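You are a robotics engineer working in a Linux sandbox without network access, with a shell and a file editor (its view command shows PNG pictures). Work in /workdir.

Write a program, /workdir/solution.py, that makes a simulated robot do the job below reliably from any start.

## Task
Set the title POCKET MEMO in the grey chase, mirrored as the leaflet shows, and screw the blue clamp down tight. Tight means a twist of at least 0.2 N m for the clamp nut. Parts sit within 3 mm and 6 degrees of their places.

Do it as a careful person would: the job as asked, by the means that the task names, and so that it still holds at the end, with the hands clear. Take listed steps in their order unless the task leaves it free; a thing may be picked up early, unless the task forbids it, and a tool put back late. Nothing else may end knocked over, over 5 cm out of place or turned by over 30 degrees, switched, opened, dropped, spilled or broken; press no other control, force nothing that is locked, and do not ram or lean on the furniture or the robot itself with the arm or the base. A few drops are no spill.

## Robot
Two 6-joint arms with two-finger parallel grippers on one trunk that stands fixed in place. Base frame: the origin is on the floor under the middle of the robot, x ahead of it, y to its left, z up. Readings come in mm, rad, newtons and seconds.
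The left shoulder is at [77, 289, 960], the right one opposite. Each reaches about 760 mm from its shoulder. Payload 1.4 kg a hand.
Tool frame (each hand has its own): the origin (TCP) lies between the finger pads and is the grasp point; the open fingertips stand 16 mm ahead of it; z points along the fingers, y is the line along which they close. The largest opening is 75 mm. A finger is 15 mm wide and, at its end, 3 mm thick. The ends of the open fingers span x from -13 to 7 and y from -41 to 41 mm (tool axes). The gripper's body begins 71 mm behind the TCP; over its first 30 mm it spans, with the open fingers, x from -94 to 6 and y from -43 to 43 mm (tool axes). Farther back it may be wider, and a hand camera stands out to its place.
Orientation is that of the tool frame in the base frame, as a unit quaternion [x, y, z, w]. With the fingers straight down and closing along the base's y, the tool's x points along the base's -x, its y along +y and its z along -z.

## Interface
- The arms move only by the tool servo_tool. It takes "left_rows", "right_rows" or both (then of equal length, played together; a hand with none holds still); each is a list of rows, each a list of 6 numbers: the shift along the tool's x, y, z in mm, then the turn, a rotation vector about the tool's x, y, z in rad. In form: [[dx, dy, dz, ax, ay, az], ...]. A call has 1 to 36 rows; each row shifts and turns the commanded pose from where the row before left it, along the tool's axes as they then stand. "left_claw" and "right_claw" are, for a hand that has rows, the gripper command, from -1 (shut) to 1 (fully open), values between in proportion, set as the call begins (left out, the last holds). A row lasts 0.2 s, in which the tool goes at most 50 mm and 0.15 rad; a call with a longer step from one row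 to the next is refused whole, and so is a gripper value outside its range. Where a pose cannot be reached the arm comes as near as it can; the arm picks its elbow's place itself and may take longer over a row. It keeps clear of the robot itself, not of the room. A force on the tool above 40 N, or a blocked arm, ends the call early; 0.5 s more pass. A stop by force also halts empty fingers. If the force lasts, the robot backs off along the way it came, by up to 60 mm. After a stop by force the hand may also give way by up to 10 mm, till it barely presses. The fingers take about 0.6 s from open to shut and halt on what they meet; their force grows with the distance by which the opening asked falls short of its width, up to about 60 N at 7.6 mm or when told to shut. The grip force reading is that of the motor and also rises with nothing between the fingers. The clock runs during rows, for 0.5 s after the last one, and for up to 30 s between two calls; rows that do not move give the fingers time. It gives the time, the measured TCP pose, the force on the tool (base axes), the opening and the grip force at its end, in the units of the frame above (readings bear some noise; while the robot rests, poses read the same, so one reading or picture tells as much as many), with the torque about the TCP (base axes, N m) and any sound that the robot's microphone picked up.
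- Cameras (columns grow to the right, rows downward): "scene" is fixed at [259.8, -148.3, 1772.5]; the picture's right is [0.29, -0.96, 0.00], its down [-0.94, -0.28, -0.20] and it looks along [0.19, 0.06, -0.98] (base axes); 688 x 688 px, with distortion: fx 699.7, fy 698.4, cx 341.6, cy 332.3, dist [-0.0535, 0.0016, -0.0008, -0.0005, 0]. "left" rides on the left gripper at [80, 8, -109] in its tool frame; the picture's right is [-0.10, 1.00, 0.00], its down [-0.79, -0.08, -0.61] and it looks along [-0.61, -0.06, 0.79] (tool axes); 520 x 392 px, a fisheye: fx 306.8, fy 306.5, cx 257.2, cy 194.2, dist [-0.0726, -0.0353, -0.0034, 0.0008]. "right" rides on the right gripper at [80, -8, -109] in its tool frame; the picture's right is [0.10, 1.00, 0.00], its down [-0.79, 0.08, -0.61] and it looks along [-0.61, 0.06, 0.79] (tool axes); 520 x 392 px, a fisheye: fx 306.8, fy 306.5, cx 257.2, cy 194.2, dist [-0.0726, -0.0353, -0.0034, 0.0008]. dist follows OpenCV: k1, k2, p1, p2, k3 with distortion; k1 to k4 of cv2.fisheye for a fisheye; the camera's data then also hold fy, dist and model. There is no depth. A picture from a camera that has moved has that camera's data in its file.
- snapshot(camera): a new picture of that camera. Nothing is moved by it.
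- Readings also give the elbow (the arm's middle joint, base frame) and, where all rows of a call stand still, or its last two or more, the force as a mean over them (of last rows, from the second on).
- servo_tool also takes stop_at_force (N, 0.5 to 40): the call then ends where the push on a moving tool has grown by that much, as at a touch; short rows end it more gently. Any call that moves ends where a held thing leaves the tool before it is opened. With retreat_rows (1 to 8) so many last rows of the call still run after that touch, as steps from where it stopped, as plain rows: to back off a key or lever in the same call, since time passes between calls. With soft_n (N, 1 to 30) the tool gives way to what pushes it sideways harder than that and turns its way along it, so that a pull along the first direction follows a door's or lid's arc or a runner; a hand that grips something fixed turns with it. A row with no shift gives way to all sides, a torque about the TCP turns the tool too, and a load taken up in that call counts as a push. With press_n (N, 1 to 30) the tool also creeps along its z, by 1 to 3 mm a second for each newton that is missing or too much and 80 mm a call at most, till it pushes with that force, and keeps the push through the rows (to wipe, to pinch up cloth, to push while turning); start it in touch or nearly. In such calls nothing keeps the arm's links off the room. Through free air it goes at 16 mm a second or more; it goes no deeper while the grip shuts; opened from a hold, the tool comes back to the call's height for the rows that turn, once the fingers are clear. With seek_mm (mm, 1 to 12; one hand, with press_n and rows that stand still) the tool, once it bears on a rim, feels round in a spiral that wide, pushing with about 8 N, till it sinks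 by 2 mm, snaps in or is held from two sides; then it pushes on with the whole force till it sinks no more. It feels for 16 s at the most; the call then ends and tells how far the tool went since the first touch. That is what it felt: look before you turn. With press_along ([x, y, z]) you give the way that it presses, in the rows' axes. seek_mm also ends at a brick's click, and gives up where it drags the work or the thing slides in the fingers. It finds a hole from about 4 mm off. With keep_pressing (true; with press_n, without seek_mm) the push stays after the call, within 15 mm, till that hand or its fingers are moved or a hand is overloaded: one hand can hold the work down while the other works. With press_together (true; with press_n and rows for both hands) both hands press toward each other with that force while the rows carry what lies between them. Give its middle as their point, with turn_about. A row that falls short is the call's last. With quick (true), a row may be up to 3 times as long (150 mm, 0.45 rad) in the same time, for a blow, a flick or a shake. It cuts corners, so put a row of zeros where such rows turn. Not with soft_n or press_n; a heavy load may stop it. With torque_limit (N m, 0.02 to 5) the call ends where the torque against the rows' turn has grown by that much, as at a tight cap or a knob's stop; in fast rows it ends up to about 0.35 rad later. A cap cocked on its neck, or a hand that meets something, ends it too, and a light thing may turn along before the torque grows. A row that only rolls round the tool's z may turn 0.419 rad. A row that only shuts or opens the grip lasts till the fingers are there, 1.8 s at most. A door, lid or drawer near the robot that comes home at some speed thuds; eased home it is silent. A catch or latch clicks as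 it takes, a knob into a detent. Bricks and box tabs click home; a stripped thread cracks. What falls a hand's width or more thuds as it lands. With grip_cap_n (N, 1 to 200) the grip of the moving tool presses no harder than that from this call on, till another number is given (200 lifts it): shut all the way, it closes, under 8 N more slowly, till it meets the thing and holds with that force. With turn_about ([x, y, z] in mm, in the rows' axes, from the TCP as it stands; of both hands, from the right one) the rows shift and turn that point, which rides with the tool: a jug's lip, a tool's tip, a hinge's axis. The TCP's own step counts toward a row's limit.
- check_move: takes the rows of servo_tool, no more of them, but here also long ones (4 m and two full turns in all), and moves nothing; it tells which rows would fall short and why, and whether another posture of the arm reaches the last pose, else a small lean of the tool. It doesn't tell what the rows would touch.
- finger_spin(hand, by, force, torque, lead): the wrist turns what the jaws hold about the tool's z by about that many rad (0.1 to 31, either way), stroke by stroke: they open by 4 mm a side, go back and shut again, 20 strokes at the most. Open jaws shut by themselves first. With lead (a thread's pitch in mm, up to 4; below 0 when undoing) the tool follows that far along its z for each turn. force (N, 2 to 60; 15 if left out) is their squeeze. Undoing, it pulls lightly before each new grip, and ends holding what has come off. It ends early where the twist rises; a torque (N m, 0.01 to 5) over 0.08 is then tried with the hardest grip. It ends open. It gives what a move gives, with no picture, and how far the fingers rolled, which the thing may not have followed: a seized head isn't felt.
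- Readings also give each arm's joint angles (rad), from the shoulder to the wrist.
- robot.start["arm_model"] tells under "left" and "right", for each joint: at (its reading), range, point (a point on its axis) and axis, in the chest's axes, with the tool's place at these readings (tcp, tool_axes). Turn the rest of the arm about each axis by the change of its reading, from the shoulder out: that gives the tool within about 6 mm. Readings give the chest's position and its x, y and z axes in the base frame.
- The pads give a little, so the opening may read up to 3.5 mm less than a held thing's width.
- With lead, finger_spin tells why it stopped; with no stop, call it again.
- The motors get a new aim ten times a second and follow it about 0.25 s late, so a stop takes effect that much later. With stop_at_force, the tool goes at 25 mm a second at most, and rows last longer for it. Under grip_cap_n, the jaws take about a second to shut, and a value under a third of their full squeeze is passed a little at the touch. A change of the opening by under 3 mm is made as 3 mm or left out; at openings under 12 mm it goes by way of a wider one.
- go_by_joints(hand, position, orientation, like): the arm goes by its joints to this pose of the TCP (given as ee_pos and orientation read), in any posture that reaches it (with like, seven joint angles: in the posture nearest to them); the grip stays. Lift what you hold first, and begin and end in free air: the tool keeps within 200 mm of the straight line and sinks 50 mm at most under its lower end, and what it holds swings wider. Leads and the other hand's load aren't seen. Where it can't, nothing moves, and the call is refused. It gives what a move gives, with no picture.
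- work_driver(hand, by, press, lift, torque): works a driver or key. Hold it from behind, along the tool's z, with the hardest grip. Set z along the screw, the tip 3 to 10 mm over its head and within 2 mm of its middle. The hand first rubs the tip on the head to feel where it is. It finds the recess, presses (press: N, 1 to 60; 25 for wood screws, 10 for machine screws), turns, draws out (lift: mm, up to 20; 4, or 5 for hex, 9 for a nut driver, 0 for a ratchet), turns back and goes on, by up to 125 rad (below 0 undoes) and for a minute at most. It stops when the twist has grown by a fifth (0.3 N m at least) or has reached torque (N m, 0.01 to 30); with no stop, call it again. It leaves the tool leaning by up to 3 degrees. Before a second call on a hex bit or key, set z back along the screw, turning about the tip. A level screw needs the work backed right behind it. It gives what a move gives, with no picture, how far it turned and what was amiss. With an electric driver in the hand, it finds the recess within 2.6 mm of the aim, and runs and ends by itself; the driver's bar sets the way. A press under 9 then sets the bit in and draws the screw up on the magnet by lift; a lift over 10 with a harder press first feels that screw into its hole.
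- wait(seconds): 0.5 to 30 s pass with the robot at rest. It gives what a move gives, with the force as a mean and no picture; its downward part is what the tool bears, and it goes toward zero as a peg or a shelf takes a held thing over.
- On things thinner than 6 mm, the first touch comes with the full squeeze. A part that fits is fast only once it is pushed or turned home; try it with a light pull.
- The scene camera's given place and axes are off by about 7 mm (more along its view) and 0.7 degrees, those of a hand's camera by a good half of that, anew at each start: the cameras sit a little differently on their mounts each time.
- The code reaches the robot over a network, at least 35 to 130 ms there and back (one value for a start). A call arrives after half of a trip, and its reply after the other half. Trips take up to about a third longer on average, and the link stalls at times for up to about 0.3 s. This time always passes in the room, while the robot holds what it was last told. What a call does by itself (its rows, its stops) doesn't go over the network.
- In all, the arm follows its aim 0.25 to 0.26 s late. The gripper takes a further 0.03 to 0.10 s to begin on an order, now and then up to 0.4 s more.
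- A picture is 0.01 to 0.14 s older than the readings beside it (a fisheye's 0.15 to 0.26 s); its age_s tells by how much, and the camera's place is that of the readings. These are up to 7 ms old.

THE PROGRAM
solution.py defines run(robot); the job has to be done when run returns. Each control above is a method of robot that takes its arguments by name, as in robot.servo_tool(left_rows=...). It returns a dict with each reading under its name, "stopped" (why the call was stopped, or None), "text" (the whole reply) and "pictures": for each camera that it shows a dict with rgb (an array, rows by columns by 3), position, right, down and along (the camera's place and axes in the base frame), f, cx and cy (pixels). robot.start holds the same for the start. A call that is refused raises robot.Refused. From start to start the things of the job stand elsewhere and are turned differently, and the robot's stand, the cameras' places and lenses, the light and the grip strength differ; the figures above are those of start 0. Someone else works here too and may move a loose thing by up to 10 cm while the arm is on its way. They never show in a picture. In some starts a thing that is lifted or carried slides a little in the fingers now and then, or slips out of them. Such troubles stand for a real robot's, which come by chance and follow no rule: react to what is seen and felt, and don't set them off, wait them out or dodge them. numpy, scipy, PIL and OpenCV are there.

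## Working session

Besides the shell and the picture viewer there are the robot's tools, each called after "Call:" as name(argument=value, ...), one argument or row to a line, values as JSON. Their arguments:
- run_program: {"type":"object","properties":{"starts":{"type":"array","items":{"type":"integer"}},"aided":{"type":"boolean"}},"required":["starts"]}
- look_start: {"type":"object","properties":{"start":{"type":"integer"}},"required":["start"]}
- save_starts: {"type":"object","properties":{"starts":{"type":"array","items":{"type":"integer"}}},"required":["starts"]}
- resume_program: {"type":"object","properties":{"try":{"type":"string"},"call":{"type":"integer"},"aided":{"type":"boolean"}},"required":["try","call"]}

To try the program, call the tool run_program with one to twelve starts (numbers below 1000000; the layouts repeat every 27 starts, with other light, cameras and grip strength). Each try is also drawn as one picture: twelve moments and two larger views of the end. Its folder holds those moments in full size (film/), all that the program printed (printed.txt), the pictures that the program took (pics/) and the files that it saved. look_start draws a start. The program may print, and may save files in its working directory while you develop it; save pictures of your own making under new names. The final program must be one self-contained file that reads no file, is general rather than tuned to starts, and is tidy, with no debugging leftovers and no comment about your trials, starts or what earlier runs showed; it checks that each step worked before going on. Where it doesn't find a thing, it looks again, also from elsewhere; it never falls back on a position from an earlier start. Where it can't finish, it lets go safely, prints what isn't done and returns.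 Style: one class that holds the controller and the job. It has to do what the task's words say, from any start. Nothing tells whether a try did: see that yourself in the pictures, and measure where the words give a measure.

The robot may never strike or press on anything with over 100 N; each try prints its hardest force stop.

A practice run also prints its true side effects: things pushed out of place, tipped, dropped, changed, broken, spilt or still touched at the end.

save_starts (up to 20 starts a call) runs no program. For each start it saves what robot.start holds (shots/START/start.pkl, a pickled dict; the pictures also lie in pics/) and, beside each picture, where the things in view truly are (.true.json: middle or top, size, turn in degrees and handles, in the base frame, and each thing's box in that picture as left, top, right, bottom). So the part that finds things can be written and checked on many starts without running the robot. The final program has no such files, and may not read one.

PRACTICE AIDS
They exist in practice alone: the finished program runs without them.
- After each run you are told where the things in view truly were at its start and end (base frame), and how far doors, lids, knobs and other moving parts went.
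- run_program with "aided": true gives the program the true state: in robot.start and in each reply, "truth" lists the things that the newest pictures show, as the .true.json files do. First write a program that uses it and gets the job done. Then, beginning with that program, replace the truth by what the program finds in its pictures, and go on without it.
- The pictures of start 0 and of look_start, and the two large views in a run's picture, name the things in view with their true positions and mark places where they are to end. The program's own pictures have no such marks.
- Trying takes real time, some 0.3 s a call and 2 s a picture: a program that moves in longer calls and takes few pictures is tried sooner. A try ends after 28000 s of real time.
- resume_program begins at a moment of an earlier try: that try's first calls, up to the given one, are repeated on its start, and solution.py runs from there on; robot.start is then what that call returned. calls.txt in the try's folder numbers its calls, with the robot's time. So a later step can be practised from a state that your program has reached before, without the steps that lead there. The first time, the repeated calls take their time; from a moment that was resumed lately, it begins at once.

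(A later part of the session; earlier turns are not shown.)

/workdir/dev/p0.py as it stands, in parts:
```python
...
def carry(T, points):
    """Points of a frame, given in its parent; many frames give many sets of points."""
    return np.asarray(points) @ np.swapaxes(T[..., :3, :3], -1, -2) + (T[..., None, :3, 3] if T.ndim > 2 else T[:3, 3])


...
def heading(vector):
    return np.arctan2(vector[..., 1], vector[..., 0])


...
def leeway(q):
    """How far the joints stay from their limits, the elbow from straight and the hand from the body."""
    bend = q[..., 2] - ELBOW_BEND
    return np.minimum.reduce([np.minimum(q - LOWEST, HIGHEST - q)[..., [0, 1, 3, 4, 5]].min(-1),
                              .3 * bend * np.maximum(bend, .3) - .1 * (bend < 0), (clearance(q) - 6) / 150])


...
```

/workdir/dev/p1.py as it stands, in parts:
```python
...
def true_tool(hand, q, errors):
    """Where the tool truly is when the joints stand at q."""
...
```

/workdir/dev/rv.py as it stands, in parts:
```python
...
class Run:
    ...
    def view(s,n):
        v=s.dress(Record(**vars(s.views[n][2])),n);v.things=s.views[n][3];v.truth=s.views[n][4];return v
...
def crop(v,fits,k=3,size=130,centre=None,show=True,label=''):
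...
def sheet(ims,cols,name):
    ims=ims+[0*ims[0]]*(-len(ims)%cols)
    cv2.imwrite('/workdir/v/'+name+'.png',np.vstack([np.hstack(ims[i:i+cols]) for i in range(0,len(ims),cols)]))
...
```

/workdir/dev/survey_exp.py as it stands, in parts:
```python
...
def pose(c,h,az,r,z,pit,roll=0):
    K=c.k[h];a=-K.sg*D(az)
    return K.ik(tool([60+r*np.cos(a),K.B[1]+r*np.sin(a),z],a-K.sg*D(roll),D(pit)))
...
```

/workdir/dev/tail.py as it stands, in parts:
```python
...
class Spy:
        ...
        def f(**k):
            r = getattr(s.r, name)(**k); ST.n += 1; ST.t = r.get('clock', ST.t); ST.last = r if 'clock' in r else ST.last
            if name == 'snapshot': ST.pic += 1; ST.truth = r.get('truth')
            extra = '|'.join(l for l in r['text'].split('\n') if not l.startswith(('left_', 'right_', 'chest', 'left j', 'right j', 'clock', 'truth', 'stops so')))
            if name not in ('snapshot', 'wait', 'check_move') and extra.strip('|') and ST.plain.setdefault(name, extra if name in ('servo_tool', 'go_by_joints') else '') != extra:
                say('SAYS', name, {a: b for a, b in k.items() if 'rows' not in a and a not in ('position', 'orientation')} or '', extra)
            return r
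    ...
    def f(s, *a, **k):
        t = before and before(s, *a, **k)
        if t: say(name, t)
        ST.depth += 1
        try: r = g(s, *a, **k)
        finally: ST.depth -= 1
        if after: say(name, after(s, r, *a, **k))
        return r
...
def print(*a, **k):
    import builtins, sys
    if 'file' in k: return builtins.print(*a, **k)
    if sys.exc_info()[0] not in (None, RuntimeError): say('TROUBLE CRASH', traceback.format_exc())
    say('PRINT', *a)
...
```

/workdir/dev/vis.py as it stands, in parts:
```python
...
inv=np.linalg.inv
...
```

```bash
cd /workdir/dev; W=200 ./d 029 15 81 206; cat rv.py
```

```text
471 p081 track chase 0.38/811 (250.9 -30.7 753.2 y-125.6 t0.6) T:cha [-0.9 -2.3 1.8] y-125 t0
471 p081 track E 0.43/114 (256.7 -49.2 764.8 y-126.4 t0.6) T:e [-0.7 -3.8 1.2] y-125 t0
471 p081 confirm E OFF [-1.5 -0.2 0.1|0.0 0.0 0.0]
471 p081 fill T ======== call 330
482 p082 track block 0.42/77 (458.5 276.3 748.2 y8.2 t89.9) T:t [ 1.5 -3.3 -0.2] y8 t90
485 p083 track block 0.46/77 (459.2 275.8 748.3 y7.3 t89.8) T:t [ 0.8 -2.8 -0.3] y8 t90
485 p083 identify P
485 p083 TROUBLE no T is in sight lastfit 0.46/77
485 p083 PRINT Looking again: no T is in sight
490 p083 glide miss [-0.1 -0.1 0.0|-0.0 -0.1 0.0]
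566 p110 find_all call 412
566 p110 fill T ======== call 412
607 p111 track block 0.46/75 (461.3 277.0 748.5 y7.4 t89.8) T:t [-1.3 -4. -0.5] y8 t90
610 p112 track block 0.47/75 (458.8 275.7 747.6 y6.4 t89.8) T:t [ 1.2 -2.7 0.4] y8 t90
610 p112 take block left (458.8 275.7 747.6 y6.4 t89.8) tool (458.4 265.5 758.3 y-95.6 t45.0) open 35 cost 4.5 call 421
614 p113 track block 0.47/75 (459.2 275.4 747.9 y6.9 t89.8) T:t [ 0.8 -2.4 0.1] y8 t90
616 p113 glide miss [2.0 -0.1 2.0|0.2 -0.3 -0.1]
618 p114 track block 0.39/73 (457.2 275.0 748.0 y-5.1 t89.9) T:t [ 2.8 -2. 0. ] y8 t90
620 p114 glide miss [-0.4 0.2 1.2|-0.1 -0.1 -0.0]
622 p114 glide miss [0.7 0.7 -0.2|0.3 -0.1 0.1]
623 p115 track block 0.49/75 (459.5 273.8 748.2 y5.4 t90.0) T:t [ 0.5 -0.8 -0.2] y8 t90
625 p115 glide miss [0.2 -0.1 0.5|-0.0 0.0 0.0]
627 p115 glide miss [-2.0 0.1 0.4|-0.2 0.7 0.0]
628 p116 track block 0.31/74 (457.1 274.5 748.5 y-4.9 t89.9) T:t [ 2.9 -1.5 -0.5] y8 t90
630 p116 glide miss [-1.5 0.6 -0.5|0.2 0.6 -0.0]
632 p116 glide miss [-0.7 0.4 -0.3|0.2 0.0 -0.2]
633 p117 track block 0.38/76 (455.9 274.3 748.0 y-16.5 t89.9) T:t [ 4.1 -1.3 -0. ] y8 t90
635 p117 glide miss [1.3 -0.5 0.9|-0.3 -0.7 0.2]
637 p117 glide miss [0.9 -1.7 -2.3|-0.5 -0.1 -0.0]
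638 p118 track block 0.40/76 (453.9 276.6 748.5 y-28.0 t90.0) T:t [ 6.1 -3.6 -0.5] y8 t90
640 p118 glide miss [1.2 -0.6 -0.1|-0.1 -0.5 -0.0]
642 p118 glide miss [-4.0 1.8 -3.8|0.3 1.0 -0.1]
643 p119 track block 0.29/75 (456.7 273.4 748.4 y-16.7 t89.9) T:t [ 3.3 -0.4 -0.4] y8 t90
645 p119 glide miss [0.1 0.2 0.1|0.2 0.3 0.2]
647 p119 glide miss [-3.8 1.2 -4.0|0.0 1.0 0.2]
647 p119 TROUBLE the hand doesn't get to the block lastfit 0.29/75
647 p119 PRINT Looking again: the hand doesn't get to the block
652 p119 glide miss [1.3 -0.4 0.9|-0.1 -0.4 0.0]
726 p146 find_all call 523
726 p146 fill T ======== call 523
765 p147 track block 0.45/75 (461.0 278.2 748.6 y7.8 t89.9) T:t [-1. -5.2 -0.6] y8 t90
768 p148 track block 0.49/75 (459.0 275.6 747.7 y6.1 t89.8) T:t [ 1. -2.6 0.3] y8 t90
768 p148 take block left (459.0 275.6 747.7 y6.1 t89.8) tool (458.5 265.4 758.3 y-95.9 t45.0) open 35 cost 4.5 call 532
772 p149 track block 0.46/75 (459.3 275.4 747.8 y7.2 t89.9) T:t [ 0.7 -2.4 0.2] y8 t90
774 p149 glide miss [1.4 -0.8 2.5|-0.1 0.1 0.1]
775 p150 track block 0.46/75 (459.1 275.8 748.2 y7.3 t90.0) T:t [ 0.9 -2.8 -0.2] y8 t90
777 p150 glide miss [1.7 -0.6 1.6|-0.1 -0.2 0.0]
779 p150 glide miss [2.5 -0.1 2.1|0.1 -0.3 -0.2]
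780 p151 track block 0.34/73 (457.4 275.8 748.3 y-4.6 t89.9) T:t [ 2.6 -2.8 -0.3] y8 t90
782 p151 glide miss [1.7 -0.6 0.9|-0.2 -0.5 0.0]
784 p151 glide miss [3.4 -0.4 1.6|0.1 -0.7 -0.2]
785 p152 track block 0.46/66 (459.4 273.8 748.0 y6.6 t90.0) T:t [ 0.6 -0.8 0. ] y8 t90
788 p152 glide miss [1.4 -0.5 -0.1|-0.2 -0.5 0.2]
790 p152 glide miss [-1.2 -0.1 2.1|0.1 0.3 0.1]
790 p153 track block 0.49/75 (459.0 274.4 748.8 y6.7 t90.0) T:t [ 1. -1.4 -0.8] y8 t90
794 p153 glide miss [-0.4 0.1 0.3|-0.0 0.1 -0.2] load 0.4
796 p154 check_grip 0.73/15 w11.4 at [-1.8 -0. 16.2] pitch 29.4 T:t [ 0.9 -2. 0.3] y-6 t90
796 p154 put (385.5 -105.2 766.4 y-129.0 t39.0)
802 p155 check_grip 0.82/15 w11.4 at [-1.2 0. 15. ] pitch 29.5 T:t [ 1.8 -0.9 -1. ] y-39 t174
804 p155 glide miss [1.6 -0.0 -1.5|0.1 -0.8 0.0] load 0.4
808 p155 glide miss [-0.1 0.2 -1.6|-0.0 -0.0 -0.0]
809 p156 track block 0.64/42 (381.0 -109.0 751.4 y-39.0 t0.2)
809 p156 identify block
818 p157 track block 0.54/77 (378.2 -109.7 751.8 y-37.0 t0.2)
831 p158 track block 0.62/75 (379.9 -107.6 750.9 y-39.1 t0.2)
831 p158 take block right (379.9 -107.6 750.9 y-39.1 t0.2) tool (380.4 -108.0 765.8 y140.9 t3.0) open 38 cost 1.3 call 575
840 p159 track block 0.65/76 (381.4 -110.1 751.7 y-39.3 t0.1)
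842 p159 glide miss [0.5 -1.0 -0.4|0.0 0.1 -0.2]
843 p160 track block 0.61/76 (381.5 -109.9 751.3 y-39.3 t0.0)
847 p160 glide miss [-2.0 -0.8 -2.0|-0.2 0.4 0.0] load 0.4
848 p161 check_grip 0.53/26 w15.8 at [-1.5 0. 15.8] pitch -177.2 T:t [-1.3 -1.7 -0.1] y-39 t179
848 p161 put (267.3 -224.1 767.4 y-177.1 t3.0)
852 p162 check_grip 0.65/25 w15.8 at [-1.4 0. 16.2] pitch -173.6 T:t [-1. -2.1 0.6] y3 t180
855 p162 glide miss [-0.5 0.3 -0.1|-0.0 0.2 0.1] load 0.4
859 p162 glide miss [0.9 0.2 1.0|0.1 -0.2 -0.0]
860 p163 track block 0.73/76 (267.6 -225.3 751.2 y3.5 t0.0)
860 p163 identify block
870 p164 track block 0.54/75 (264.9 -222.9 750.8 y3.9 t0.1)
873 p165 track block 0.59/75 (264.7 -223.9 751.5 y4.0 t0.1)
873 p165 take block right (264.7 -223.9 751.5 y4.0 t0.1) tool (266.4 -223.8 767.0 y-176.0 t9.0) open 38 cost 1.5 call 605
884 p166 track block 0.70/76 (267.8 -224.7 751.7 y2.9 t0.1)
886 p166 glide miss [0.3 -0.7 0.2|0.0 0.2 -0.0]
888 p167 track block 0.66/76 (267.9 -225.2 751.4 y2.6 t0.2)
892 p167 glide miss [-0.1 0.2 0.6|-0.1 0.2 0.1] load 0.4
893 p168 check_grip 0.71/23 w15.8 at [-2. 0. 14.7] pitch 12.2 T:t [-0. -1.7 -0.1] y3 t180
893 p168 put (379.9 -111.7 766.7 y-63.6 t9.1)
899 p169 check_grip 0.64/23 w15.8 at [-2. -0. 13.8] pitch 8.5 T:t [ 0.8 -3.8 -1.6] y116 t179
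902 p169 glide miss [1.2 0.0 -2.2|0.2 -0.2 -0.0] load 0.4
906 p169 glide miss [1.3 0.8 0.3|0.2 -0.1 -0.0]
907 p170 track block 0.69/76 (377.9 -111.7 751.5 y117.4 t0.2)
907 p170 identify block
912 p171 track block 0.58/75 (379.8 -111.9 751.4 y117.2 t0.0)
918 p172 track block 0.62/75 (378.8 -112.5 751.4 y117.5 t0.2)
918 p172 take block right (378.8 -112.5 751.4 y117.5 t0.2) tool (379.0 -113.0 766.3 y117.5 t3.0) open 38 cost 1.4 call 636
928 p173 track block 0.64/76 (379.2 -113.7 751.1 y117.0 t0.2)
930 p173 glide miss [0.4 -0.2 0.4|0.1 0.0 -0.0]
931 p174 track block 0.59/76 (379.1 -113.9 750.9 y117.0 t0.2)
934 p174 glide miss [-1.0 -0.1 -0.6|-0.1 0.2 0.1] load 0.4
936 p175 check_grip 0.57/26 w15.8 at [-2. 0.1 16. ] pitch -179.4 T:t [-0.7 -0.2 0.8] y117 t180
936 p175 put (266.9 -224.1 767.8 y-177.1 t3.0)
941 p176 check_grip 0.66/25 w15.8 at [-1.1 0.1 15.1] pitch -175.1 T:t [-1.3 -2.6 1.1] y-177 t180
943 p176 glide miss [-0.7 -0.0 -0.8|0.1 0.1 0.2] load 0.4
947 p176 glide miss [0.6 0.0 0.6|0.1 -0.3 -0.1]
948 p177 track block 0.71/76 (266.2 -223.6 751.0 y-175.8 t0.1)
948 p177 identify block
952 p178 track block 0.73/63 (266.6 -224.1 751.0 y-176.0 t0.1)
956 p179 track block 0.61/75 (266.3 -224.7 750.9 y-177.0 t0.1)
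956 p179 take block right (266.3 -224.7 750.9 y-177.0 t0.1) tool (268.0 -224.6 766.4 y-177.0 t9.0) open 38 cost 1.5 call 665
962 p180 track block 0.69/76 (265.9 -223.9 751.4 y-177.0 t0.1)
964 p180 glide miss [-0.5 -0.3 0.2|-0.1 0.1 -0.1]
966 p181 track block 0.63/76 (266.0 -223.9 751.1 y-176.4 t0.1)
970 p181 glide miss [0.2 -0.3 0.6|0.0 -0.0 -0.0] load 0.4
971 p182 check_grip 0.54/23 w15.8 at [-1.7 0. 14.8] pitch -170.1 T:t [-0.7 -2.3 0.2] y-177 t180
971 p182 put (268.6 -224.0 766.5 y-177.1 t9.0)
974 p183 check_grip 0.57/23 w15.8 at [-1.8 0. 15.3] pitch -169.2 T:t [-0.6 -1.1 1.2] y-177 t180
976 p183 glide miss [-0.5 0.1 -0.5|0.0 0.1 0.1] load 0.4
980 p183 glide miss [0.5 0.4 -0.3|0.1 -0.2 0.1]
982 p184 track block 0.73/76 (269.0 -225.4 751.4 y-177.4 t0.1) T:t [-1. -1.6 0.6] y-177 t180
982 p184 identify block
989 p185 track block 0.53/75 (268.1 -223.5 751.3 y-177.5 t0.3) T:t [-0.1 -3.5 0.7] y-177 t180
996 p186 track block 0.58/76 (269.5 -225.0 751.2 y-176.3 t0.1) T:t [-1.5 -2. 0.8] y-177 t180
996 p186 take block right (269.5 -225.0 751.2 y-176.3 t0.1) tool (271.2 -224.9 766.8 y-176.3 t9.0) open 38 cost 1.5 call 695
1001 p187 track block 0.72/76 (268.7 -225.1 751.4 y-177.0 t0.1) T:t [-0.7 -1.9 0.6] y-177 t180
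1003 p187 glide miss [0.2 0.1 -0.0|0.0 -0.1 -0.0]
1004 p188 track block 0.63/76 (268.6 -224.7 751.1 y-177.0 t0.1) T:t [-0.6 -2.3 0.9] y-177 t180
1007 p188 glide miss [-1.2 -0.1 -0.3|-0.0 0.1 0.1] load 0.4
1008 p189 check_grip 0.71/25 w15.8 at [-2.1 0.1 17.1] pitch -167.9 T:t [-0.5 -1.8 1. ] y-177 t180
1008 p189 put (268.6 -224.1 769.0 y-177.1 t9.0)
1012 p190 check_grip 0.74/25 w15.8 at [-2.2 0.1 17.2] pitch -168.1 T:t [-0.6 -2. 1.5] y-178 t180
1014 p190 glide miss [0.1 -0.0 -0.3|0.0 0.0 0.1] load 0.4
1018 p190 glide miss [-0.1 -0.2 -0.3|0.0 -0.1 0.0]
1019 p191 track block 0.74/76 (267.9 -223.6 751.4 y-177.3 t0.1) T:t [ 0.1 -2.4 0.6] y-178 t180
1019 p191 identify block
1026 p192 track block 0.53/75 (267.3 -222.8 751.1 y-176.5 t0.2) T:t [ 0.7 -3.2 0.9] y-178 t180
1033 p193 track block 0.59/75 (268.4 -223.4 751.0 y-176.9 t0.0) T:t [-0.4 -2.6 1. ] y-178 t180
1033 p193 take block right (268.4 -223.4 751.0 y-176.9 t0.0) tool (270.1 -223.3 766.5 y-176.9 t9.0) open 38 cost 1.5 call 724
1038 p194 track block 0.68/76 (267.8 -224.2 751.2 y-177.9 t0.1) T:t [ 0.2 -1.8 0.8] y-178 t180
1040 p194 glide miss [0.4 0.3 -0.6|0.1 0.2 -0.0]
1042 p195 track block 0.66/76 (268.0 -224.3 751.2 y-177.6 t0.1) T:t [ 0. -1.7 0.8] y-178 t180
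1046 p195 glide miss [0.8 0.1 -0.2|0.0 -0.1 0.0] load 0.4
1047 p196 check_grip 0.68/20 w15.8 at [-2.3 0. 15.1] pitch -167.3 T:t [ 0.1 -2. 0.8] y-178 t180
1047 p196 put (268.1 -224.0 767.2 y-177.1 t9.0)
1050 p197 check_grip 0.68/20 w15.8 at [-2.4 0.1 15.2] pitch -167.4 T:t [-0.7 -2.3 0.1] y-177 t179
1052 p197 glide miss [2.2 0.5 0.4|0.2 -0.5 -0.1] load 0.4
1057 p197 glide miss [-0.3 -0.3 0.1|-0.1 0.2 -0.1]
1058 p198 track block 0.74/76 (266.2 -224.2 751.3 y-176.4 t0.2)
1058 p198 identify block
1065 p199 track block 0.55/75 (265.5 -224.7 751.5 y-176.4 t0.2)
1068 p200 track block 0.53/75 (264.2 -223.7 751.3 y-176.6 t0.3)
1068 p200 take block right (264.2 -223.7 751.3 y-176.6 t0.3) tool (265.9 -223.6 766.8 y-176.6 t9.0) open 38 cost 1.5 call 754
1076 p201 track block 0.71/76 (265.8 -225.5 751.3 y-176.3 t0.2)
1078 p201 glide miss [0.7 -0.1 -0.2|0.0 -0.1 -0.1]
1081 p202 track block 0.63/76 (265.9 -225.2 751.1 y-176.4 t0.3)
1084 p202 glide miss [0.5 0.4 -0.1|-0.0 0.2 0.1] load 0.4
1085 p203 check_grip 0.65/20 w15.8 at [-2.4 0. 15.2] pitch -167.3 T:t [-0.2 -1.5 0.2] y-176 t180
1085 p203 put (268.0 -224.0 767.2 y-177.1 t9.0)
1088 p204 check_grip 0.66/20 w15.8 at [-2.4 0. 15.3] pitch -167.4 T:t [ 0.5 -2.5 1. ] y-177 t180
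1091 p204 glide miss [0.9 -0.1 -0.1|0.0 -0.0 -0.1] load 0.4
1095 p204 glide miss [0.2 -0.2 -0.3|0.1 -0.2 0.0]
1096 p205 track block 0.72/76 (267.1 -224.1 751.3 y-177.2 t0.0) T:t [-0.1 -1.9 0.7] y-177 t180
1096 p205 identify block
1102 p205 SAYS servo_tool {'right_claw': 1.0} stopped in row 24 (right hand): the arm was blocked (arm near the robot's body); the commanded pose is now the measured one
1103 p205 TROUBLE stopped in row 24 (right hand): the arm was blocked (arm near the robot's body); the commanded pose is now the measured one lastfit 0.72/76
1103 p205 PRINT Looking again: stopped in row 24 (right hand): the arm was blocked (arm near the robot's body); the commanded pose is now the measured one
1108 p205 glide miss [0.5 0.9 0.8|0.0 -0.3 0.3]
"""offline access to a dev run: R=Run('011_start108'); R.view(n) ; python rv.py run n n n [-z zoom] [-f]"""
import sys,glob,pickle,os,re
for _p in ('p0','p1','p2','p3','p4','p5'):
    exec(compile(open(f'/workdir/dev/{_p}.py').read(),_p,'exec'))
from vis import big,dots
model_chase([])
np.set_printoptions(precision=2,suppress=True,linewidth=200)
class Run:
    def __init__(s,name):
        s.dir=glob.glob('/workdir/runs/'+name+'*')[-1] if not name.startswith('/') else name
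        s.log=pickle.load(open(s.dir+'/log.pkl','rb'))
        s.files=sorted([f for f in glob.glob(s.dir+'/pics/*.png') if not os.path.basename(f).startswith('000_')],key=lambda f:int(os.path.basename(f).split('_')[0]))
        s.views={l[1]:l for l in s.log if l[0]=='view'}
        s.fits={}
        for l in s.log:
            if l[0]=='fit': s.fits.setdefault(l[1],[]).append(l[2])
        s.surveys=[l for l in s.log if l[0]=='survey']
    def dress(s,v,n):
        v.rgb=np.ascontiguousarray(cv2.imread(s.files[n-1])[:,:,::-1]);v.tone=toned(v.rgb);v.field=None;v.n=n
        v.free=np.ones(v.rgb.shape[:2],np.float32);v.tool=v.pose@inv(v.arm.mount);v.free=free_pixels(v,v.tool,v.arm.opening,3);return v
    def view(s,n):
        v=s.dress(Record(**vars(s.views[n][2])),n);v.things=s.views[n][3];v.truth=s.views[n][4];return v
    def survey(s,i=0):
        l=s.surveys[i];n=len(l[2]);V=[s.dress(v,l[1]-n+1+k) for k,v in enumerate(l[2])]
        for v in V:
            v.arm=[a for a in l[5] if a.hand==v.arm.hand][0];v.truth=s.views[v.n][4]
        return V,l[3],Record(**{k:np.float32(x) if getattr(x,'dtype',0)==np.float16 else x for k,x in vars(l[4]).items()}),l[5]
def crop(v,fits,k=3,size=130,centre=None,show=True,label=''):
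    im=big(v.rgb,k)
    for f,col in zip(fits,[(0,0,255),(0,255,0),(255,0,0),(255,255,0)]*4):
        if show: dots(im,edges_in_view(v,f.kind,f.pose)[1],k,col)
    if size:
        c=project(v,(fits[0].pose[:3,3] if centre is None else centre)[None])[0] if fits or centre is not None else np.array([260,170])
        x,y=np.clip(c-size/2,0,(520-size,392-size)).astype(int)*k
        im=im[y:y+size*k,x:x+size*k].copy()
    cv2.putText(im,label,(3,14),0,.5,(255,255,255),1,cv2.LINE_AA);return im
def sheet(ims,cols,name):
    ims=ims+[0*ims[0]]*(-len(ims)%cols)
    cv2.imwrite('/workdir/v/'+name+'.png',np.vstack([np.hstack(ims[i:i+cols]) for i in range(0,len(ims),cols)]))
if __name__=='__main__':
    import argparse
    a=argparse.ArgumentParser();a.add_argument('run');a.add_argument('n',nargs='+',type=int);a.add_argument('-k',type=int,default=3);a.add_argument('-s',type=int,default=110);a.add_argument('-c',type=int,default=4);a.add_argument('-p',action='store_true');a=a.parse_args()
    R=Run(a.run);ims=[]
    for n in a.n:
        v=R.view(n);F=sorted(R.fits.get(n,[]),key=lambda f:f.kind=='chase');ims.append(crop(v,F,a.k,a.s,show=not a.p,label='%d %s'%(n,' '.join('%s %.2f'%(f.kind,f.score) for f in F))))
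    sheet(ims,min(a.c,len(ims)),'r')
```

```bash
cd /workdir/dev; python3 rv.py 029_start15 82 83 111 112 113 114 115 116 157 158 164 165 -p -s 100 -k 3 -c 4; cp ../v/r.png ../v/r1.png;  python3 rv.py 029_start15 82 83 111 112 113 114 115 116 157 158 164 165 -s 100 -k 3 -c 4
```

```text
(no output)
```

View /workdir/v/r1.png

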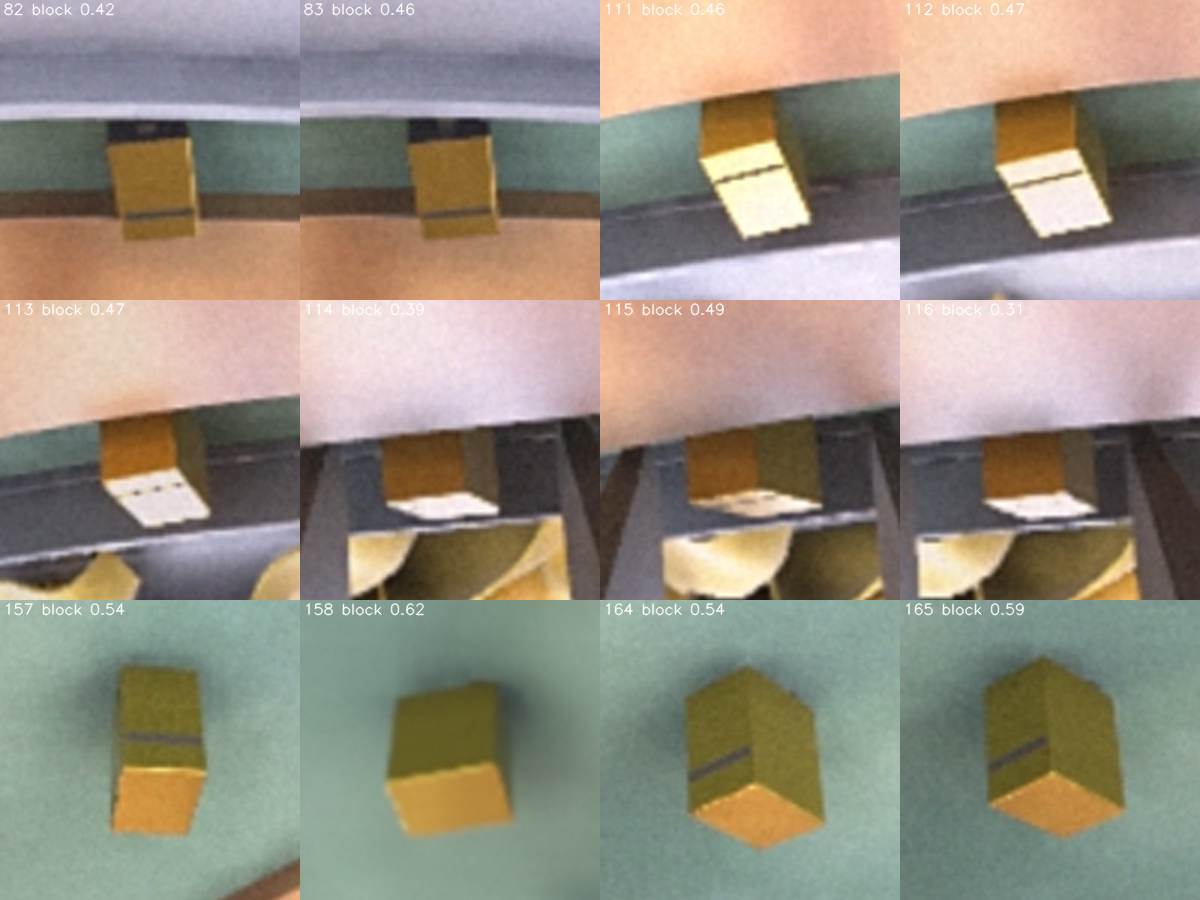

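View /workdir/v/r.png

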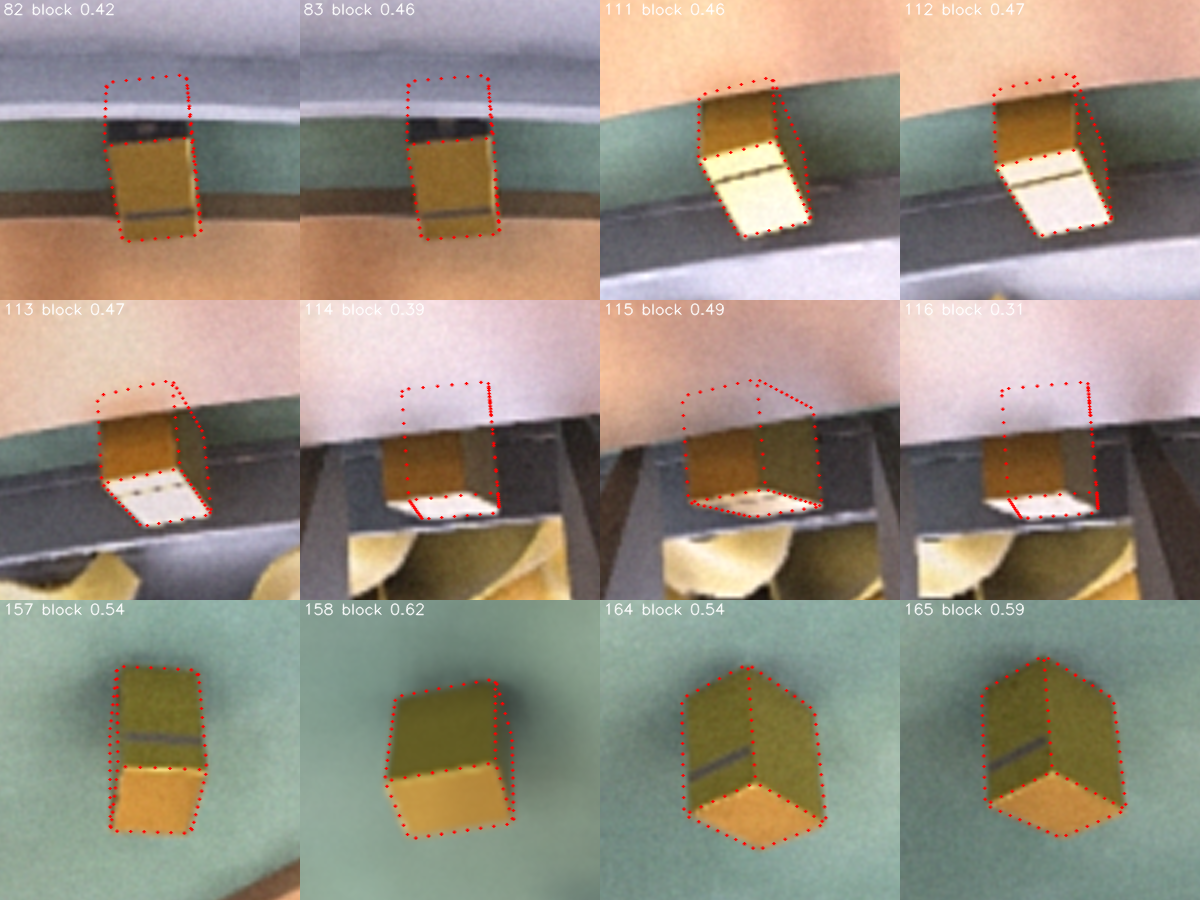

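```bash
cd /workdir/dev; for s in 12 25; do echo == $s; ./d 029 $s | grep "OFF\|TROUBLE\|SAYS\|====\|take\|identify\| put " | cut -c1-150 | head -70; done
```

```text
== 12
57 p024 take chase left (479.2 91.8 752.9 y-91.8 t0.1) tool (479.1 86.7 772.3 y88.2 t15.0) open 25 cost 3.1 call 60
114 p026 SAYS servo_tool left hand out of reach, approached as far as the arm can: row 7 (row 7: the arm would meet the robot's body; short by 7.0 mm 
120 p027 fill P ======== call 80
120 p027 take P right (410.3 79.9 751.3 y142.7 t0.0) tool (412.6 78.1 768.5 y142.7 t0.0) open 32 cost 0.0 call 80
172 p034 SAYS servo_tool right hand out of reach, approached as far as the arm can: row 2 (row 2: the arm would meet the robot's body; short by 4.0 mm
177 p034 SAYS servo_tool right hand out of reach, approached as far as the arm can: row 1 (row 1: the arm would meet the robot's body; short by 9.0 mm
178 p035 TROUBLE the P is not in its seat lastfit 0.30/95
262 p062 fill P ======== call 194
262 p062 fill O ======== call 194
305 p063 take O right (275.6 -149.5 752.5 y-169.2 t0.0) tool (277.5 -149.1 769.7 y-169.2 t0.0) open 32 cost 0.0 call 199
334 p067 SAYS servo_tool right hand out of reach, approached as far as the arm can: row 4 (row 4: the arm would meet the robot's body; short by 11.0 m
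338 p067 SAYS servo_tool right hand out of reach, approached as far as the arm can: row 1 (row 1: the arm would meet the robot's body; short by 23.0 m
340 p067 TROUBLE stopped in row 1 (right hand): the arm was blocked (arm near the robot's body); the commanded pose is now the measured one lastfit 0.
420 p094 fill O ======== call 296
457 p096 take block left (520.8 188.8 746.6 y-155.1 t89.9) tool (522.3 198.9 757.8 y84.7 t45.0) open 38 cost 3.9 call 305
479 p101 put (328.9 -188.4 761.7 y-121.7 t39.0)
496 p103 identify block
512 p105 take block right (324.5 -198.4 752.3 y-122.3 t0.2) tool (326.0 -199.3 767.8 y147.7 t9.0) open 35 cost 1.4 call 344
529 p108 put (327.1 -195.4 768.1 y-175.7 t9.0)
541 p110 identify block
551 p112 take block right (324.7 -194.6 752.3 y-86.6 t0.1) tool (326.4 -194.5 767.9 y-176.6 t9.0) open 35 cost 1.4 call 373
567 p115 put (326.7 -195.7 764.5 y-175.7 t9.0)
579 p117 identify block
587 p119 take block right (326.1 -195.2 751.9 y-87.9 t0.2) tool (327.8 -195.2 767.5 y-177.9 t9.0) open 35 cost 1.4 call 402
601 p122 put (326.9 -195.6 766.3 y-175.7 t9.0)
614 p124 identify block
623 p126 take block right (325.5 -194.8 752.0 y-86.2 t0.3) tool (327.2 -194.7 767.5 y-176.2 t9.0) open 35 cost 1.4 call 432
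637 p129 put (325.9 -195.7 767.2 y-175.7 t9.0)
648 p131 identify block
658 p133 take block right (322.7 -195.7 752.0 y-85.9 t0.3) tool (324.5 -195.6 767.6 y-175.9 t9.0) open 35 cost 1.4 call 461
672 p136 put (326.2 -195.6 768.1 y-175.7 t9.0)
684 p138 identify block
692 p140 take block right (323.4 -195.5 751.7 y-86.4 t0.2) tool (325.1 -195.4 767.3 y-176.4 t9.0) open 35 cost 1.4 call 490
706 p143 put (324.3 -195.8 767.0 y-175.7 t9.0)
717 p145 identify block
726 p147 take block right (322.6 -195.3 751.9 y-86.6 t0.3) tool (324.3 -195.2 767.5 y-176.6 t9.0) open 35 cost 1.4 call 519
740 p150 put (326.8 -195.6 768.0 y-175.7 t9.0)
752 p152 identify block
762 p154 take block right (323.2 -195.6 752.2 y-85.6 t0.3) tool (325.0 -195.4 767.8 y-175.6 t9.0) open 35 cost 1.4 call 548
776 p157 put (325.9 -195.7 766.5 y-175.7 t9.0)
789 p159 identify block
789 p159 TROUBLE the O doesn't come to hand lastfit 0.49/78
870 p186 fill O ======== call 643
909 p188 take block right (324.8 -195.6 751.9 y-85.2 t0.3) tool (326.5 -195.5 767.4 y-175.2 t9.0) open 35 cost 1.4 call 652
923 p191 put (325.8 -195.6 766.5 y-175.7 t9.0)
934 p193 identify block
944 p195 take block right (324.1 -196.1 752.3 y-85.9 t0.3) tool (325.8 -196.0 767.9 y-175.9 t9.0) open 35 cost 1.4 call 681
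960 p198 put (325.9 -195.6 765.8 y-175.7 t9.0)
971 p200 identify block
980 p202 take block right (323.0 -196.1 752.0 y-85.3 t0.3) tool (324.7 -196.0 767.6 y-175.3 t9.0) open 35 cost 1.4 call 711
994 p205 put (324.5 -195.8 767.6 y-175.7 t9.0)
1006 p207 identify block
1015 p209 take block right (324.0 -195.5 751.9 y-86.4 t0.3) tool (325.7 -195.4 767.5 y-176.4 t9.0) open 35 cost 1.4 call 741
1029 p212 put (325.3 -195.7 766.7 y-175.7 t9.0)
1040 p214 identify block
1048 p216 take block right (323.8 -195.0 751.8 y-85.9 t0.3) tool (325.5 -194.9 767.4 y-175.9 t9.0) open 35 cost 1.4 call 770
1062 p219 put (325.5 -195.6 768.3 y-175.7 t9.0)
1074 p221 identify block
1083 p223 take block right (323.3 -195.4 752.0 y-85.7 t0.3) tool (325.0 -195.3 767.6 y-175.7 t9.0) open 35 cost 1.4 call 799
1097 p226 put (325.3 -195.6 768.4 y-175.7 t9.0)
1110 p228 identify block
1120 p230 take block right (322.9 -195.0 752.3 y-86.0 t0.2) tool (324.6 -194.9 767.9 y-176.0 t9.0) open 35 cost 1.4 call 829
1141 p234 put (324.3 -196.0 764.2 y-175.7 t9.0)
1153 p236 identify block
1162 p238 take block right (324.8 -194.1 752.2 y-86.7 t0.1) tool (326.5 -194.0 767.8 y-176.7 t9.0) open 35 cost 1.4 call 862
1178 p241 put (325.1 -196.0 765.5 y-175.7 t9.0)
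1190 p243 identify block
1200 p245 take block right (325.9 -196.1 751.9 y-85.5 t0.2) tool (327.6 -196.0 767.5 y-175.5 t9.0) open 35 cost 1.4 call 892
1215 p248 put (327.4 -195.4 767.2 y-175.7 t9.0)
1227 p250 identify block
== 25
53 p024 take chase left (447.8 111.5 752.8 y-133.8 t0.4) tool (441.8 105.3 771.7 y-133.8 t3.0) open 25 cost 2.9 call 59
123 p028 fill P ======== call 82
123 p028 take P right (639.4 -145.8 751.9 y-108.1 t0.3) tool (632.0 -143.4 765.6 y161.9 t45.0) open 34 cost 2.1 call 82
149 p033 put (345.5 33.0 763.7 y142.4 t45.0)
162 p035 take P left (354.5 25.9 753.1 y-128.7 t0.0) tool (356.4 28.2 770.3 y-128.7 t0.0) open 32 cost 0.0 call 112
202 p040 confirm P OFF [-1.5 0.0 0.0|0.0 0.0 0.0]
202 p040 fill O ======== call 138
208 p041 TROUBLE the O is not where it was lastfit 0.07/124
285 p068 fill O ======== call 214
317 p069 take O left (548.2 110.7 751.4 y-11.0 t0.3) tool (543.3 111.7 766.6 y169.0 t27.0) open 38 cost 1.6 call 219
332 p072 put (352.1 285.5 767.7 y90.1 t27.0)
345 p074 take O left (348.0 281.1 751.7 y-90.3 t0.0) tool (348.0 283.1 768.9 y-90.3 t0.0) open 32 cost 0.0 call 241
387 p079 confirm O OFF [-1.3 0.3 -0.0|0.0 0.0 0.0]
387 p079 fill C ======== call 268
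387 p079 take C left (604.2 164.1 751.6 y-162.6 t0.4) tool (603.0 167.9 768.0 y-72.6 t21.0) open 35 cost 2.0 call 268
422 p086 put (356.1 284.4 766.7 y-132.4 t21.4)
434 p088 take C left (351.7 279.8 751.5 y136.7 t0.0) tool (353.5 278.0 768.7 y136.7 t0.0) open 32 cost 0.0 call 305
469 p093 confirm C OFF [-1.3 0.3 -0.0|0.0 0.0 0.0]
469 p093 fill K ======== call 330
469 p093 take K left (548.5 405.1 757.9 y24.8 t0.4) tool (547.8 406.7 773.4 y-65.2 t9.0) open 35 cost 1.6 call 330
496 p098 put (354.1 276.8 767.2 y124.5 t9.0)
512 p100 take K left (350.6 278.4 751.6 y-145.0 t0.0) tool (352.6 279.9 768.8 y-145.0 t0.0) open 32 cost 0.0 call 361
546 p105 confirm K OFF [-2.5 0.3 0.1|0.0 0.0 0.0]
546 p105 fill E ======== call 386
546 p105 take E left (367.6 -179.8 751.6 y-61.2 t0.0) tool (364.7 -174.5 766.5 y118.8 t33.0) open 38 cost 1.8 call 386
564 p109 put (351.0 272.9 763.9 y-98.0 t33.0)
580 p111 take E left (351.4 277.3 751.9 y81.5 t0.0) tool (351.0 274.3 769.1 y81.5 t0.0) open 32 cost 0.0 call 411
618 p116 confirm E OFF [-2.2 0.5 0.3|0.0 0.0 0.0]
618 p116 fill T ======== call 437
624 p117 identify T
624 p117 take T left (544.5 231.0 746.3 y-5.5 t90.0) tool (542.7 220.8 758.0 y-99.6 t45.0) open 38 cost 3.2 call 441
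636 p120 put (355.7 287.8 762.6 y-115.2 t39.0)
651 p122 TROUBLE the T is not where it was lastfit 0.13/79
731 p149 fill T ======== call 538
764 p150 identify T
764 p150 take T left (358.8 296.4 745.9 y131.9 t89.9) tool (362.7 305.0 759.9 y-114.1 t39.0) open 38 cost 2.9 call 543
799 p157 put (346.9 295.9 767.4 y107.3 t45.0)
815 p159 take T left (356.9 279.6 751.9 y108.1 t0.0) tool (357.8 276.8 769.1 y108.1 t0.0) open 32 cost 0.0 call 581
854 p165 confirm T OFF [-2.4 -1.2 0.2|0.0 0.0 0.0]
854 p165 fill spacer ======== call 611
854 p165 take spacer left (545.2 334.1 756.7 y-65.8 t0.0) tool (543.3 338.2 775.4 y-65.8 t0.0) open 32 cost 0.0 call 611
908 p173 confirm spacer OFF [-1.1 -0.1 0.2|0.0 0.0 0.0]
908 p173 fill M ======== call 649
908 p173 take M left (342.3 -56.3 751.8 y-122.2 t0.0) tool (342.8 -55.4 769.0 y-122.2 t0.0) open 32 cost 0.0 call 649
946 p178 confirm M OFF [-1.8 0.2 0.4|0.0 0.0 0.0]
946 p178 fill E ======== call 676
956 p180 take block left (462.3 423.7 746.8 y-76.5 t74.9) tool (462.2 415.3 759.5 y-91.1 t33.0) open 38 cost 2.2 call 684
960 p181 TROUBLE the block is not where it was lastfit 0.36/76
1039 p208 fill E ======== call 762
1078 p210 take block left (461.8 422.9 746.6 y-37.8 t89.9) tool (461.5 412.6 757.8 y-91.2 t45.0) open 38 cost 3.5 call 771
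1114 p217 TROUBLE the hand doesn't get to the block lastfit 0.34/76
1193 p244 fill E ======== call 873
1234 p246 take block left (462.5 423.1 746.4 y9.9 t90.0) tool (462.3 412.8 757.6 y-91.3 t45.0) open 38 cost 3.5 call 882
1270 p253 TROUBLE the hand doesn't get to the block lastfit 0.29/76
1346 p280 fill E ======== call 982
1389 p282 take block left (461.6 421.4 747.4 y-82.7 t72.1) tool (461.3 412.1 760.0 y-92.0 t39.0) open 38 cost 2.2 call 992
1424 p289 TROUBLE the hand doesn't get to the block lastfit 0.60/43
1504 p316 fill E ======== call 1096
1545 p318 take block left (461.3 421.8 749.0 y-74.4 t77.0) tool (461.0 412.4 760.8 y-92.0 t39.0) open 38 cost 2.2 call 1105
1569 p323 TROUBLE a place is out of reach lastfit 0.43/76
1649 p350 fill E ======== call 1198
1649 p350 TROUBLE no hand gets at the block lastfit 0.00/0
1750 p377 fill E ======== call 1266
1793 p379 take block left (462.2 422.2 746.2 y28.8 t89.9) tool (462.0 411.9 757.4 y-91.0 t45.0) open 38 cost 2.8 call 1275
1829 p386 TROUBLE the hand doesn't get to the block lastfit 0.35/72
```

```bash
cd /workdir/dev; python3 - <<'E'
from rv import *
ims=[]
for run,ns in (('029_start25',(117,118,119,120,121,122,179,180,181,209,210,211)),('029_start12',(95,96,97,98,102,103,104,105))):
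    R=Run(run)
    for n in ns:
        v=R.view(n);F=R.fits.get(n,[])
        c=None
        if not F: c=np.array([462,422,747.]) if n>170 else np.array([356,290,750.])
        ims.append(crop(v,F,2,120,centre=c,show=False,label='%d %s'%(n,' '.join('%s %.2f'%(f.kind,f.score) for f in F))))
sheet(ims,5,'r')
E
./d 029 25 117 122;  ./d 029 25 179 181; grep -h "letter e" /workdir/runs/029_start25/*.txt | head -5
```

```text
624 p117 track block 0.67/77 (544.4 230.9 746.1 y-10.9 t90.0) T:t [ 1.6 -2.9 -0.1] y77 t90
624 p117 identify T
624 p117 take T left (544.5 231.0 746.3 y-5.5 t90.0) tool (542.7 220.8 758.0 y-99.6 t45.0) open 38 cost 3.2 call 441
629 p118 track T 0.64/113 (543.8 229.6 745.4 y-78.0 t89.8) T:t [ 2.2 -1.6 0.6] y77 t90
631 p118 glide miss [0.6 0.5 0.7|0.3 -0.1 0.0]
632 p119 track T 0.57/113 (544.6 229.3 745.5 y-13.3 t90.0) T:t [ 1.4 -1.3 0.5] y77 t90
635 p119 glide miss [-1.8 0.7 -2.9|0.1 0.7 -0.1] load 0.4
636 p120 check_grip 0.70/47 w16.0 at [ 0.1 0.1 13.6] pitch 44.7 T:t [ 1.3 -0.9 -1.5] y-10 t90
636 p120 put (355.7 287.8 762.6 y-115.2 t39.0)
642 p121 check_grip 0.70/47 w16.0 at [ 0.1 0.1 13.6] pitch 44.7 T:t [-1.5 -5.1 0.8] y-115 t6
644 p121 glide miss [-0.4 -1.6 -7.2|-0.4 -0.1 0.1] load 0.4
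646 p121 glide miss [-0.4 -1.6 -9.1|-0.3 -0.2 0.1] load 0.4
650 p121 glide miss [-1.0 -0.4 0.1|-0.1 0.4 -0.0]
651 p122 TROUBLE the T is not where it was lastfit 0.13/79
651 p122 PRINT Looking again: the T is not where it was
656 p122 glide miss [0.7 0.1 0.2|0.1 -0.2 -0.0]
952 p179 track block 0.50/76 (461.6 423.0 747.4 y-74.5 t71.8) T:e [ 1.4 -1. -1.4] y-91 t90
956 p180 track block 0.47/76 (462.3 423.7 746.8 y-76.5 t74.9) T:e [ 0.7 -1.7 -0.8] y-91 t90
956 p180 take block left (462.3 423.7 746.8 y-76.5 t74.9) tool (462.2 415.3 759.5 y-91.1 t33.0) open 38 cost 2.2 call 684
960 p181 TROUBLE the block is not where it was lastfit 0.36/76
960 p181 PRINT Looking again: the block is not where it was
964 p181 glide miss [0.5 -0.0 1.7|0.0 -0.2 0.0]
  552 p106   track E 0.63/134 (366.0 -180.8 752.1 y-60.8 t0.4) T:letter e [ 3.  -0.2 -0.1] y-61 t0
  555 p107   track E 0.60/133 (366.8 -180.5 752.5 y-60.0 t0.2) T:letter e [ 2.2 -0.5 -0.5] y-61 t0
  560 p108   track E 0.59/133 (367.5 -180.5 752.4 y-59.5 t0.1) T:letter e [ 1.5 -0.5 -0.4] y-61 t0
  564 p109  check_grip 0.50/72 w16.0 at [ 0.5 -0.  14. ] pitch -29.7 T:letter e [ 2.1 -0.2 -4. ] y-60 t1
  572 p110   check_grip 0.62/73 w16.0 at [ 1.8  0.  13.1] pitch -31.4 T:letter e [-0.3 -3.1  0.1] y83 t1
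```

View /workdir/v/r.png

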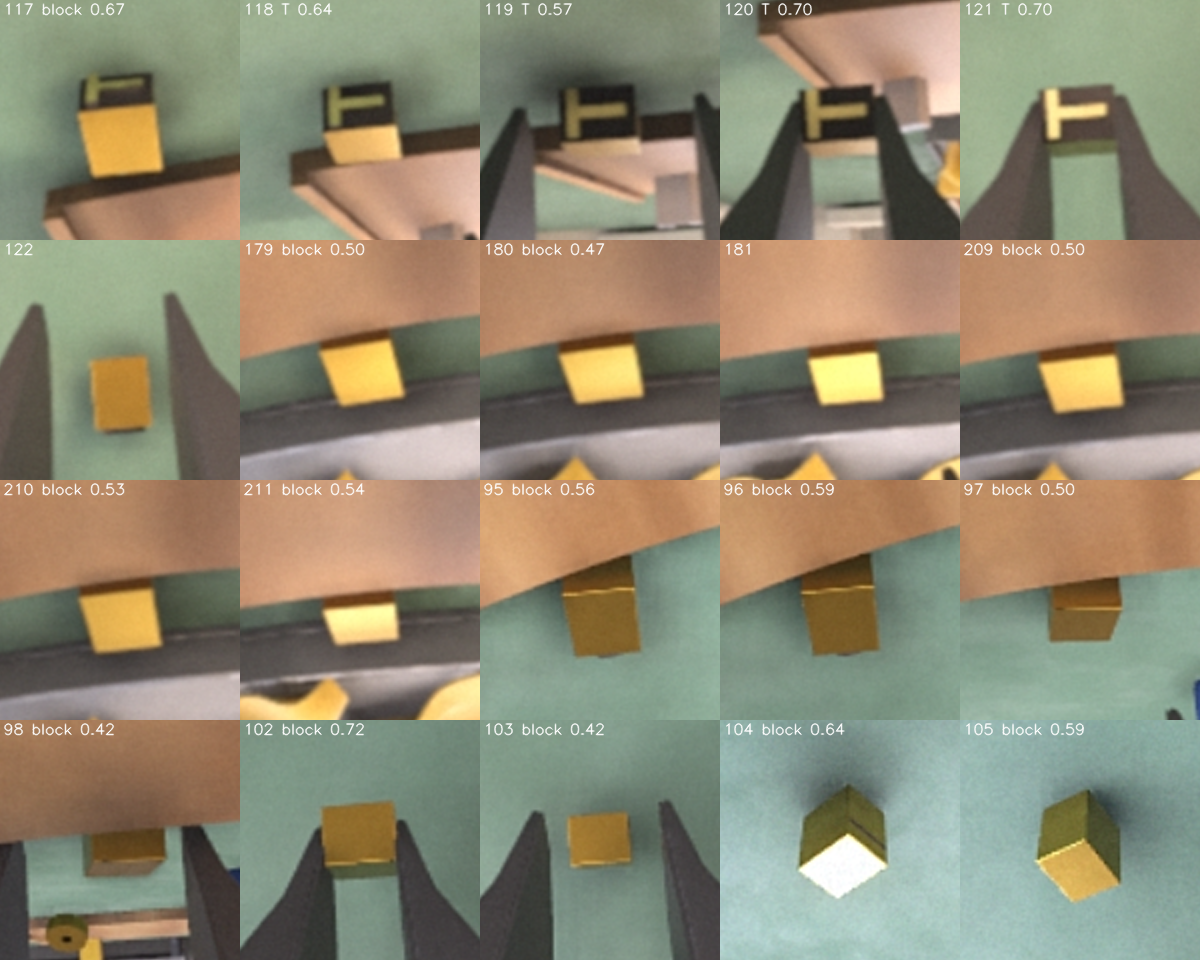

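```bash
cd /workdir/dev; python3 - <<'E'
from rv import *
R=Run('029_start25')
v=R.view(121)
G=[l for l in R.log if l[0]=='glide' and l[1]==121]
for g in G:
    T=true_tool('left',g[4],v.arm.errors);print(T[:3,3],'q',g[4],'cmd-q',(g[5]-g[4])*1e3,'goal-q',(g[8]-g[4])*1e3, leeway(g[8]))
T=true_tool('left',G[0][4],v.arm.errors)
for t in v.things: print(t.kind,t.pose[:3,3],np.degrees(heading(t.pose[:3,0])).round(), 'in tool',carry(inv(T),t.pose[:3,3]))
print(carry(T,np.array([[97,0,-92],[103,0,-124],[80,0,-109]])))
print(T@v.arm.carried)
print([t for t in v.truth if 'letter t' in t['name']])
E
```

```text
[356.17 289.8  768.93] q [ 0.33  0.92  1.71  0.99 -0.51  0.63] cmd-q [  2.78  40.83  -8.19 -26.15 -19.61  -8.46] goal-q [ -3.42  20.24   1.96 -21.36  -6.1    1.3 ] 0.5574906910156461
[356.18 289.79 768.84] q [ 0.33  0.92  1.71  1.   -0.51  0.63] cmd-q [  0.94  44.27  -5.34 -32.72 -17.86  -6.75] goal-q [ -4.04  23.68   2.82 -27.93  -4.35   3.01] 0.5622044410890772
[357.26 289.71 807.44] q [ 0.33  0.82  1.71  1.09 -0.52  0.63] cmd-q [  1.46 -23.76 -10.25  16.49  -6.23  -8.27] goal-q [-1.69  1.94 -0.31  4.88  2.53  1.12] 0.4327545607991492
chase [397.37 141.54 754.07] 155.0 in tool [  81.78 -100.42   84.42]
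P [333.04 154.24 765.37] 155.0 in tool [101.16 -36.78  85.66]
clamp [633.96 -56.19 749.16] -1.0 in tool [ 140.12 -398.68  136.69]
F [ 445.92 -116.84  759.41] -90.0 in tool [ 251.56 -254.32  213.39]
E [380.58 131.42 765.85] 154.0 in tool [101.85 -89.51  85.45]
C [356.76 142.81 765.43] 155.0 in tool [101.42 -63.11  85.72]
O [344.57 148.6  765.39] 155.0 in tool [101.34 -49.61  85.74]
spacer [595.56  69.66 749.12] 42.0 in tool [  63.9  -310.36   75.83]
M [655.23 151.38 751.19] 101.0 in tool [ -12.26 -329.57   12.  ]
O [630.03 117.21 751.06] 71.0 in tool [  20.13 -321.31   38.18]
M [342.3  -56.22 751.92] -121.0 in tool [ 238.33 -134.77  212.71]
K [369.6  136.85 765.68] 155.0 in tool [101.54 -77.26  85.45]
nut [457.93 -45.44 754.29] 0.0 in tool [ 193.95 -234.81  173.78]
R [494.59 331.64 759.25] -89.0 in tool [ -81.39 -107.46  -53.21]
T [543.67 228.85 786.47] -60.0 in tool [  -7.99 -195.57  -29.45]
spacer [540.84 335.24 758.07] -66.0 in tool [ -99.97 -147.79  -66.72]
block [463.04 420.85 745.19] 19.0 in tool [-142.77  -40.98  -84.25]
[[348.74 273.33 901.4 ]
 [355.33 287.19 930.11]
 [358.92 294.95 904.02]]
[[ -0.42   0.9   -0.04 352.43]
 [ -0.9   -0.43  -0.09 282.1 ]
 [ -0.1   -0.     0.99 758.36]
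 [  0.     0.     0.     1.  ]]
[{'name': 'letter t block', 'centre': [351.0, 278.0, 789.0], 'size': [12.0, 17.0, 23.0], 'yaw': -115.0, 'tilt': 6, 'foot_top_z': [777.0, 801.0]}]
```

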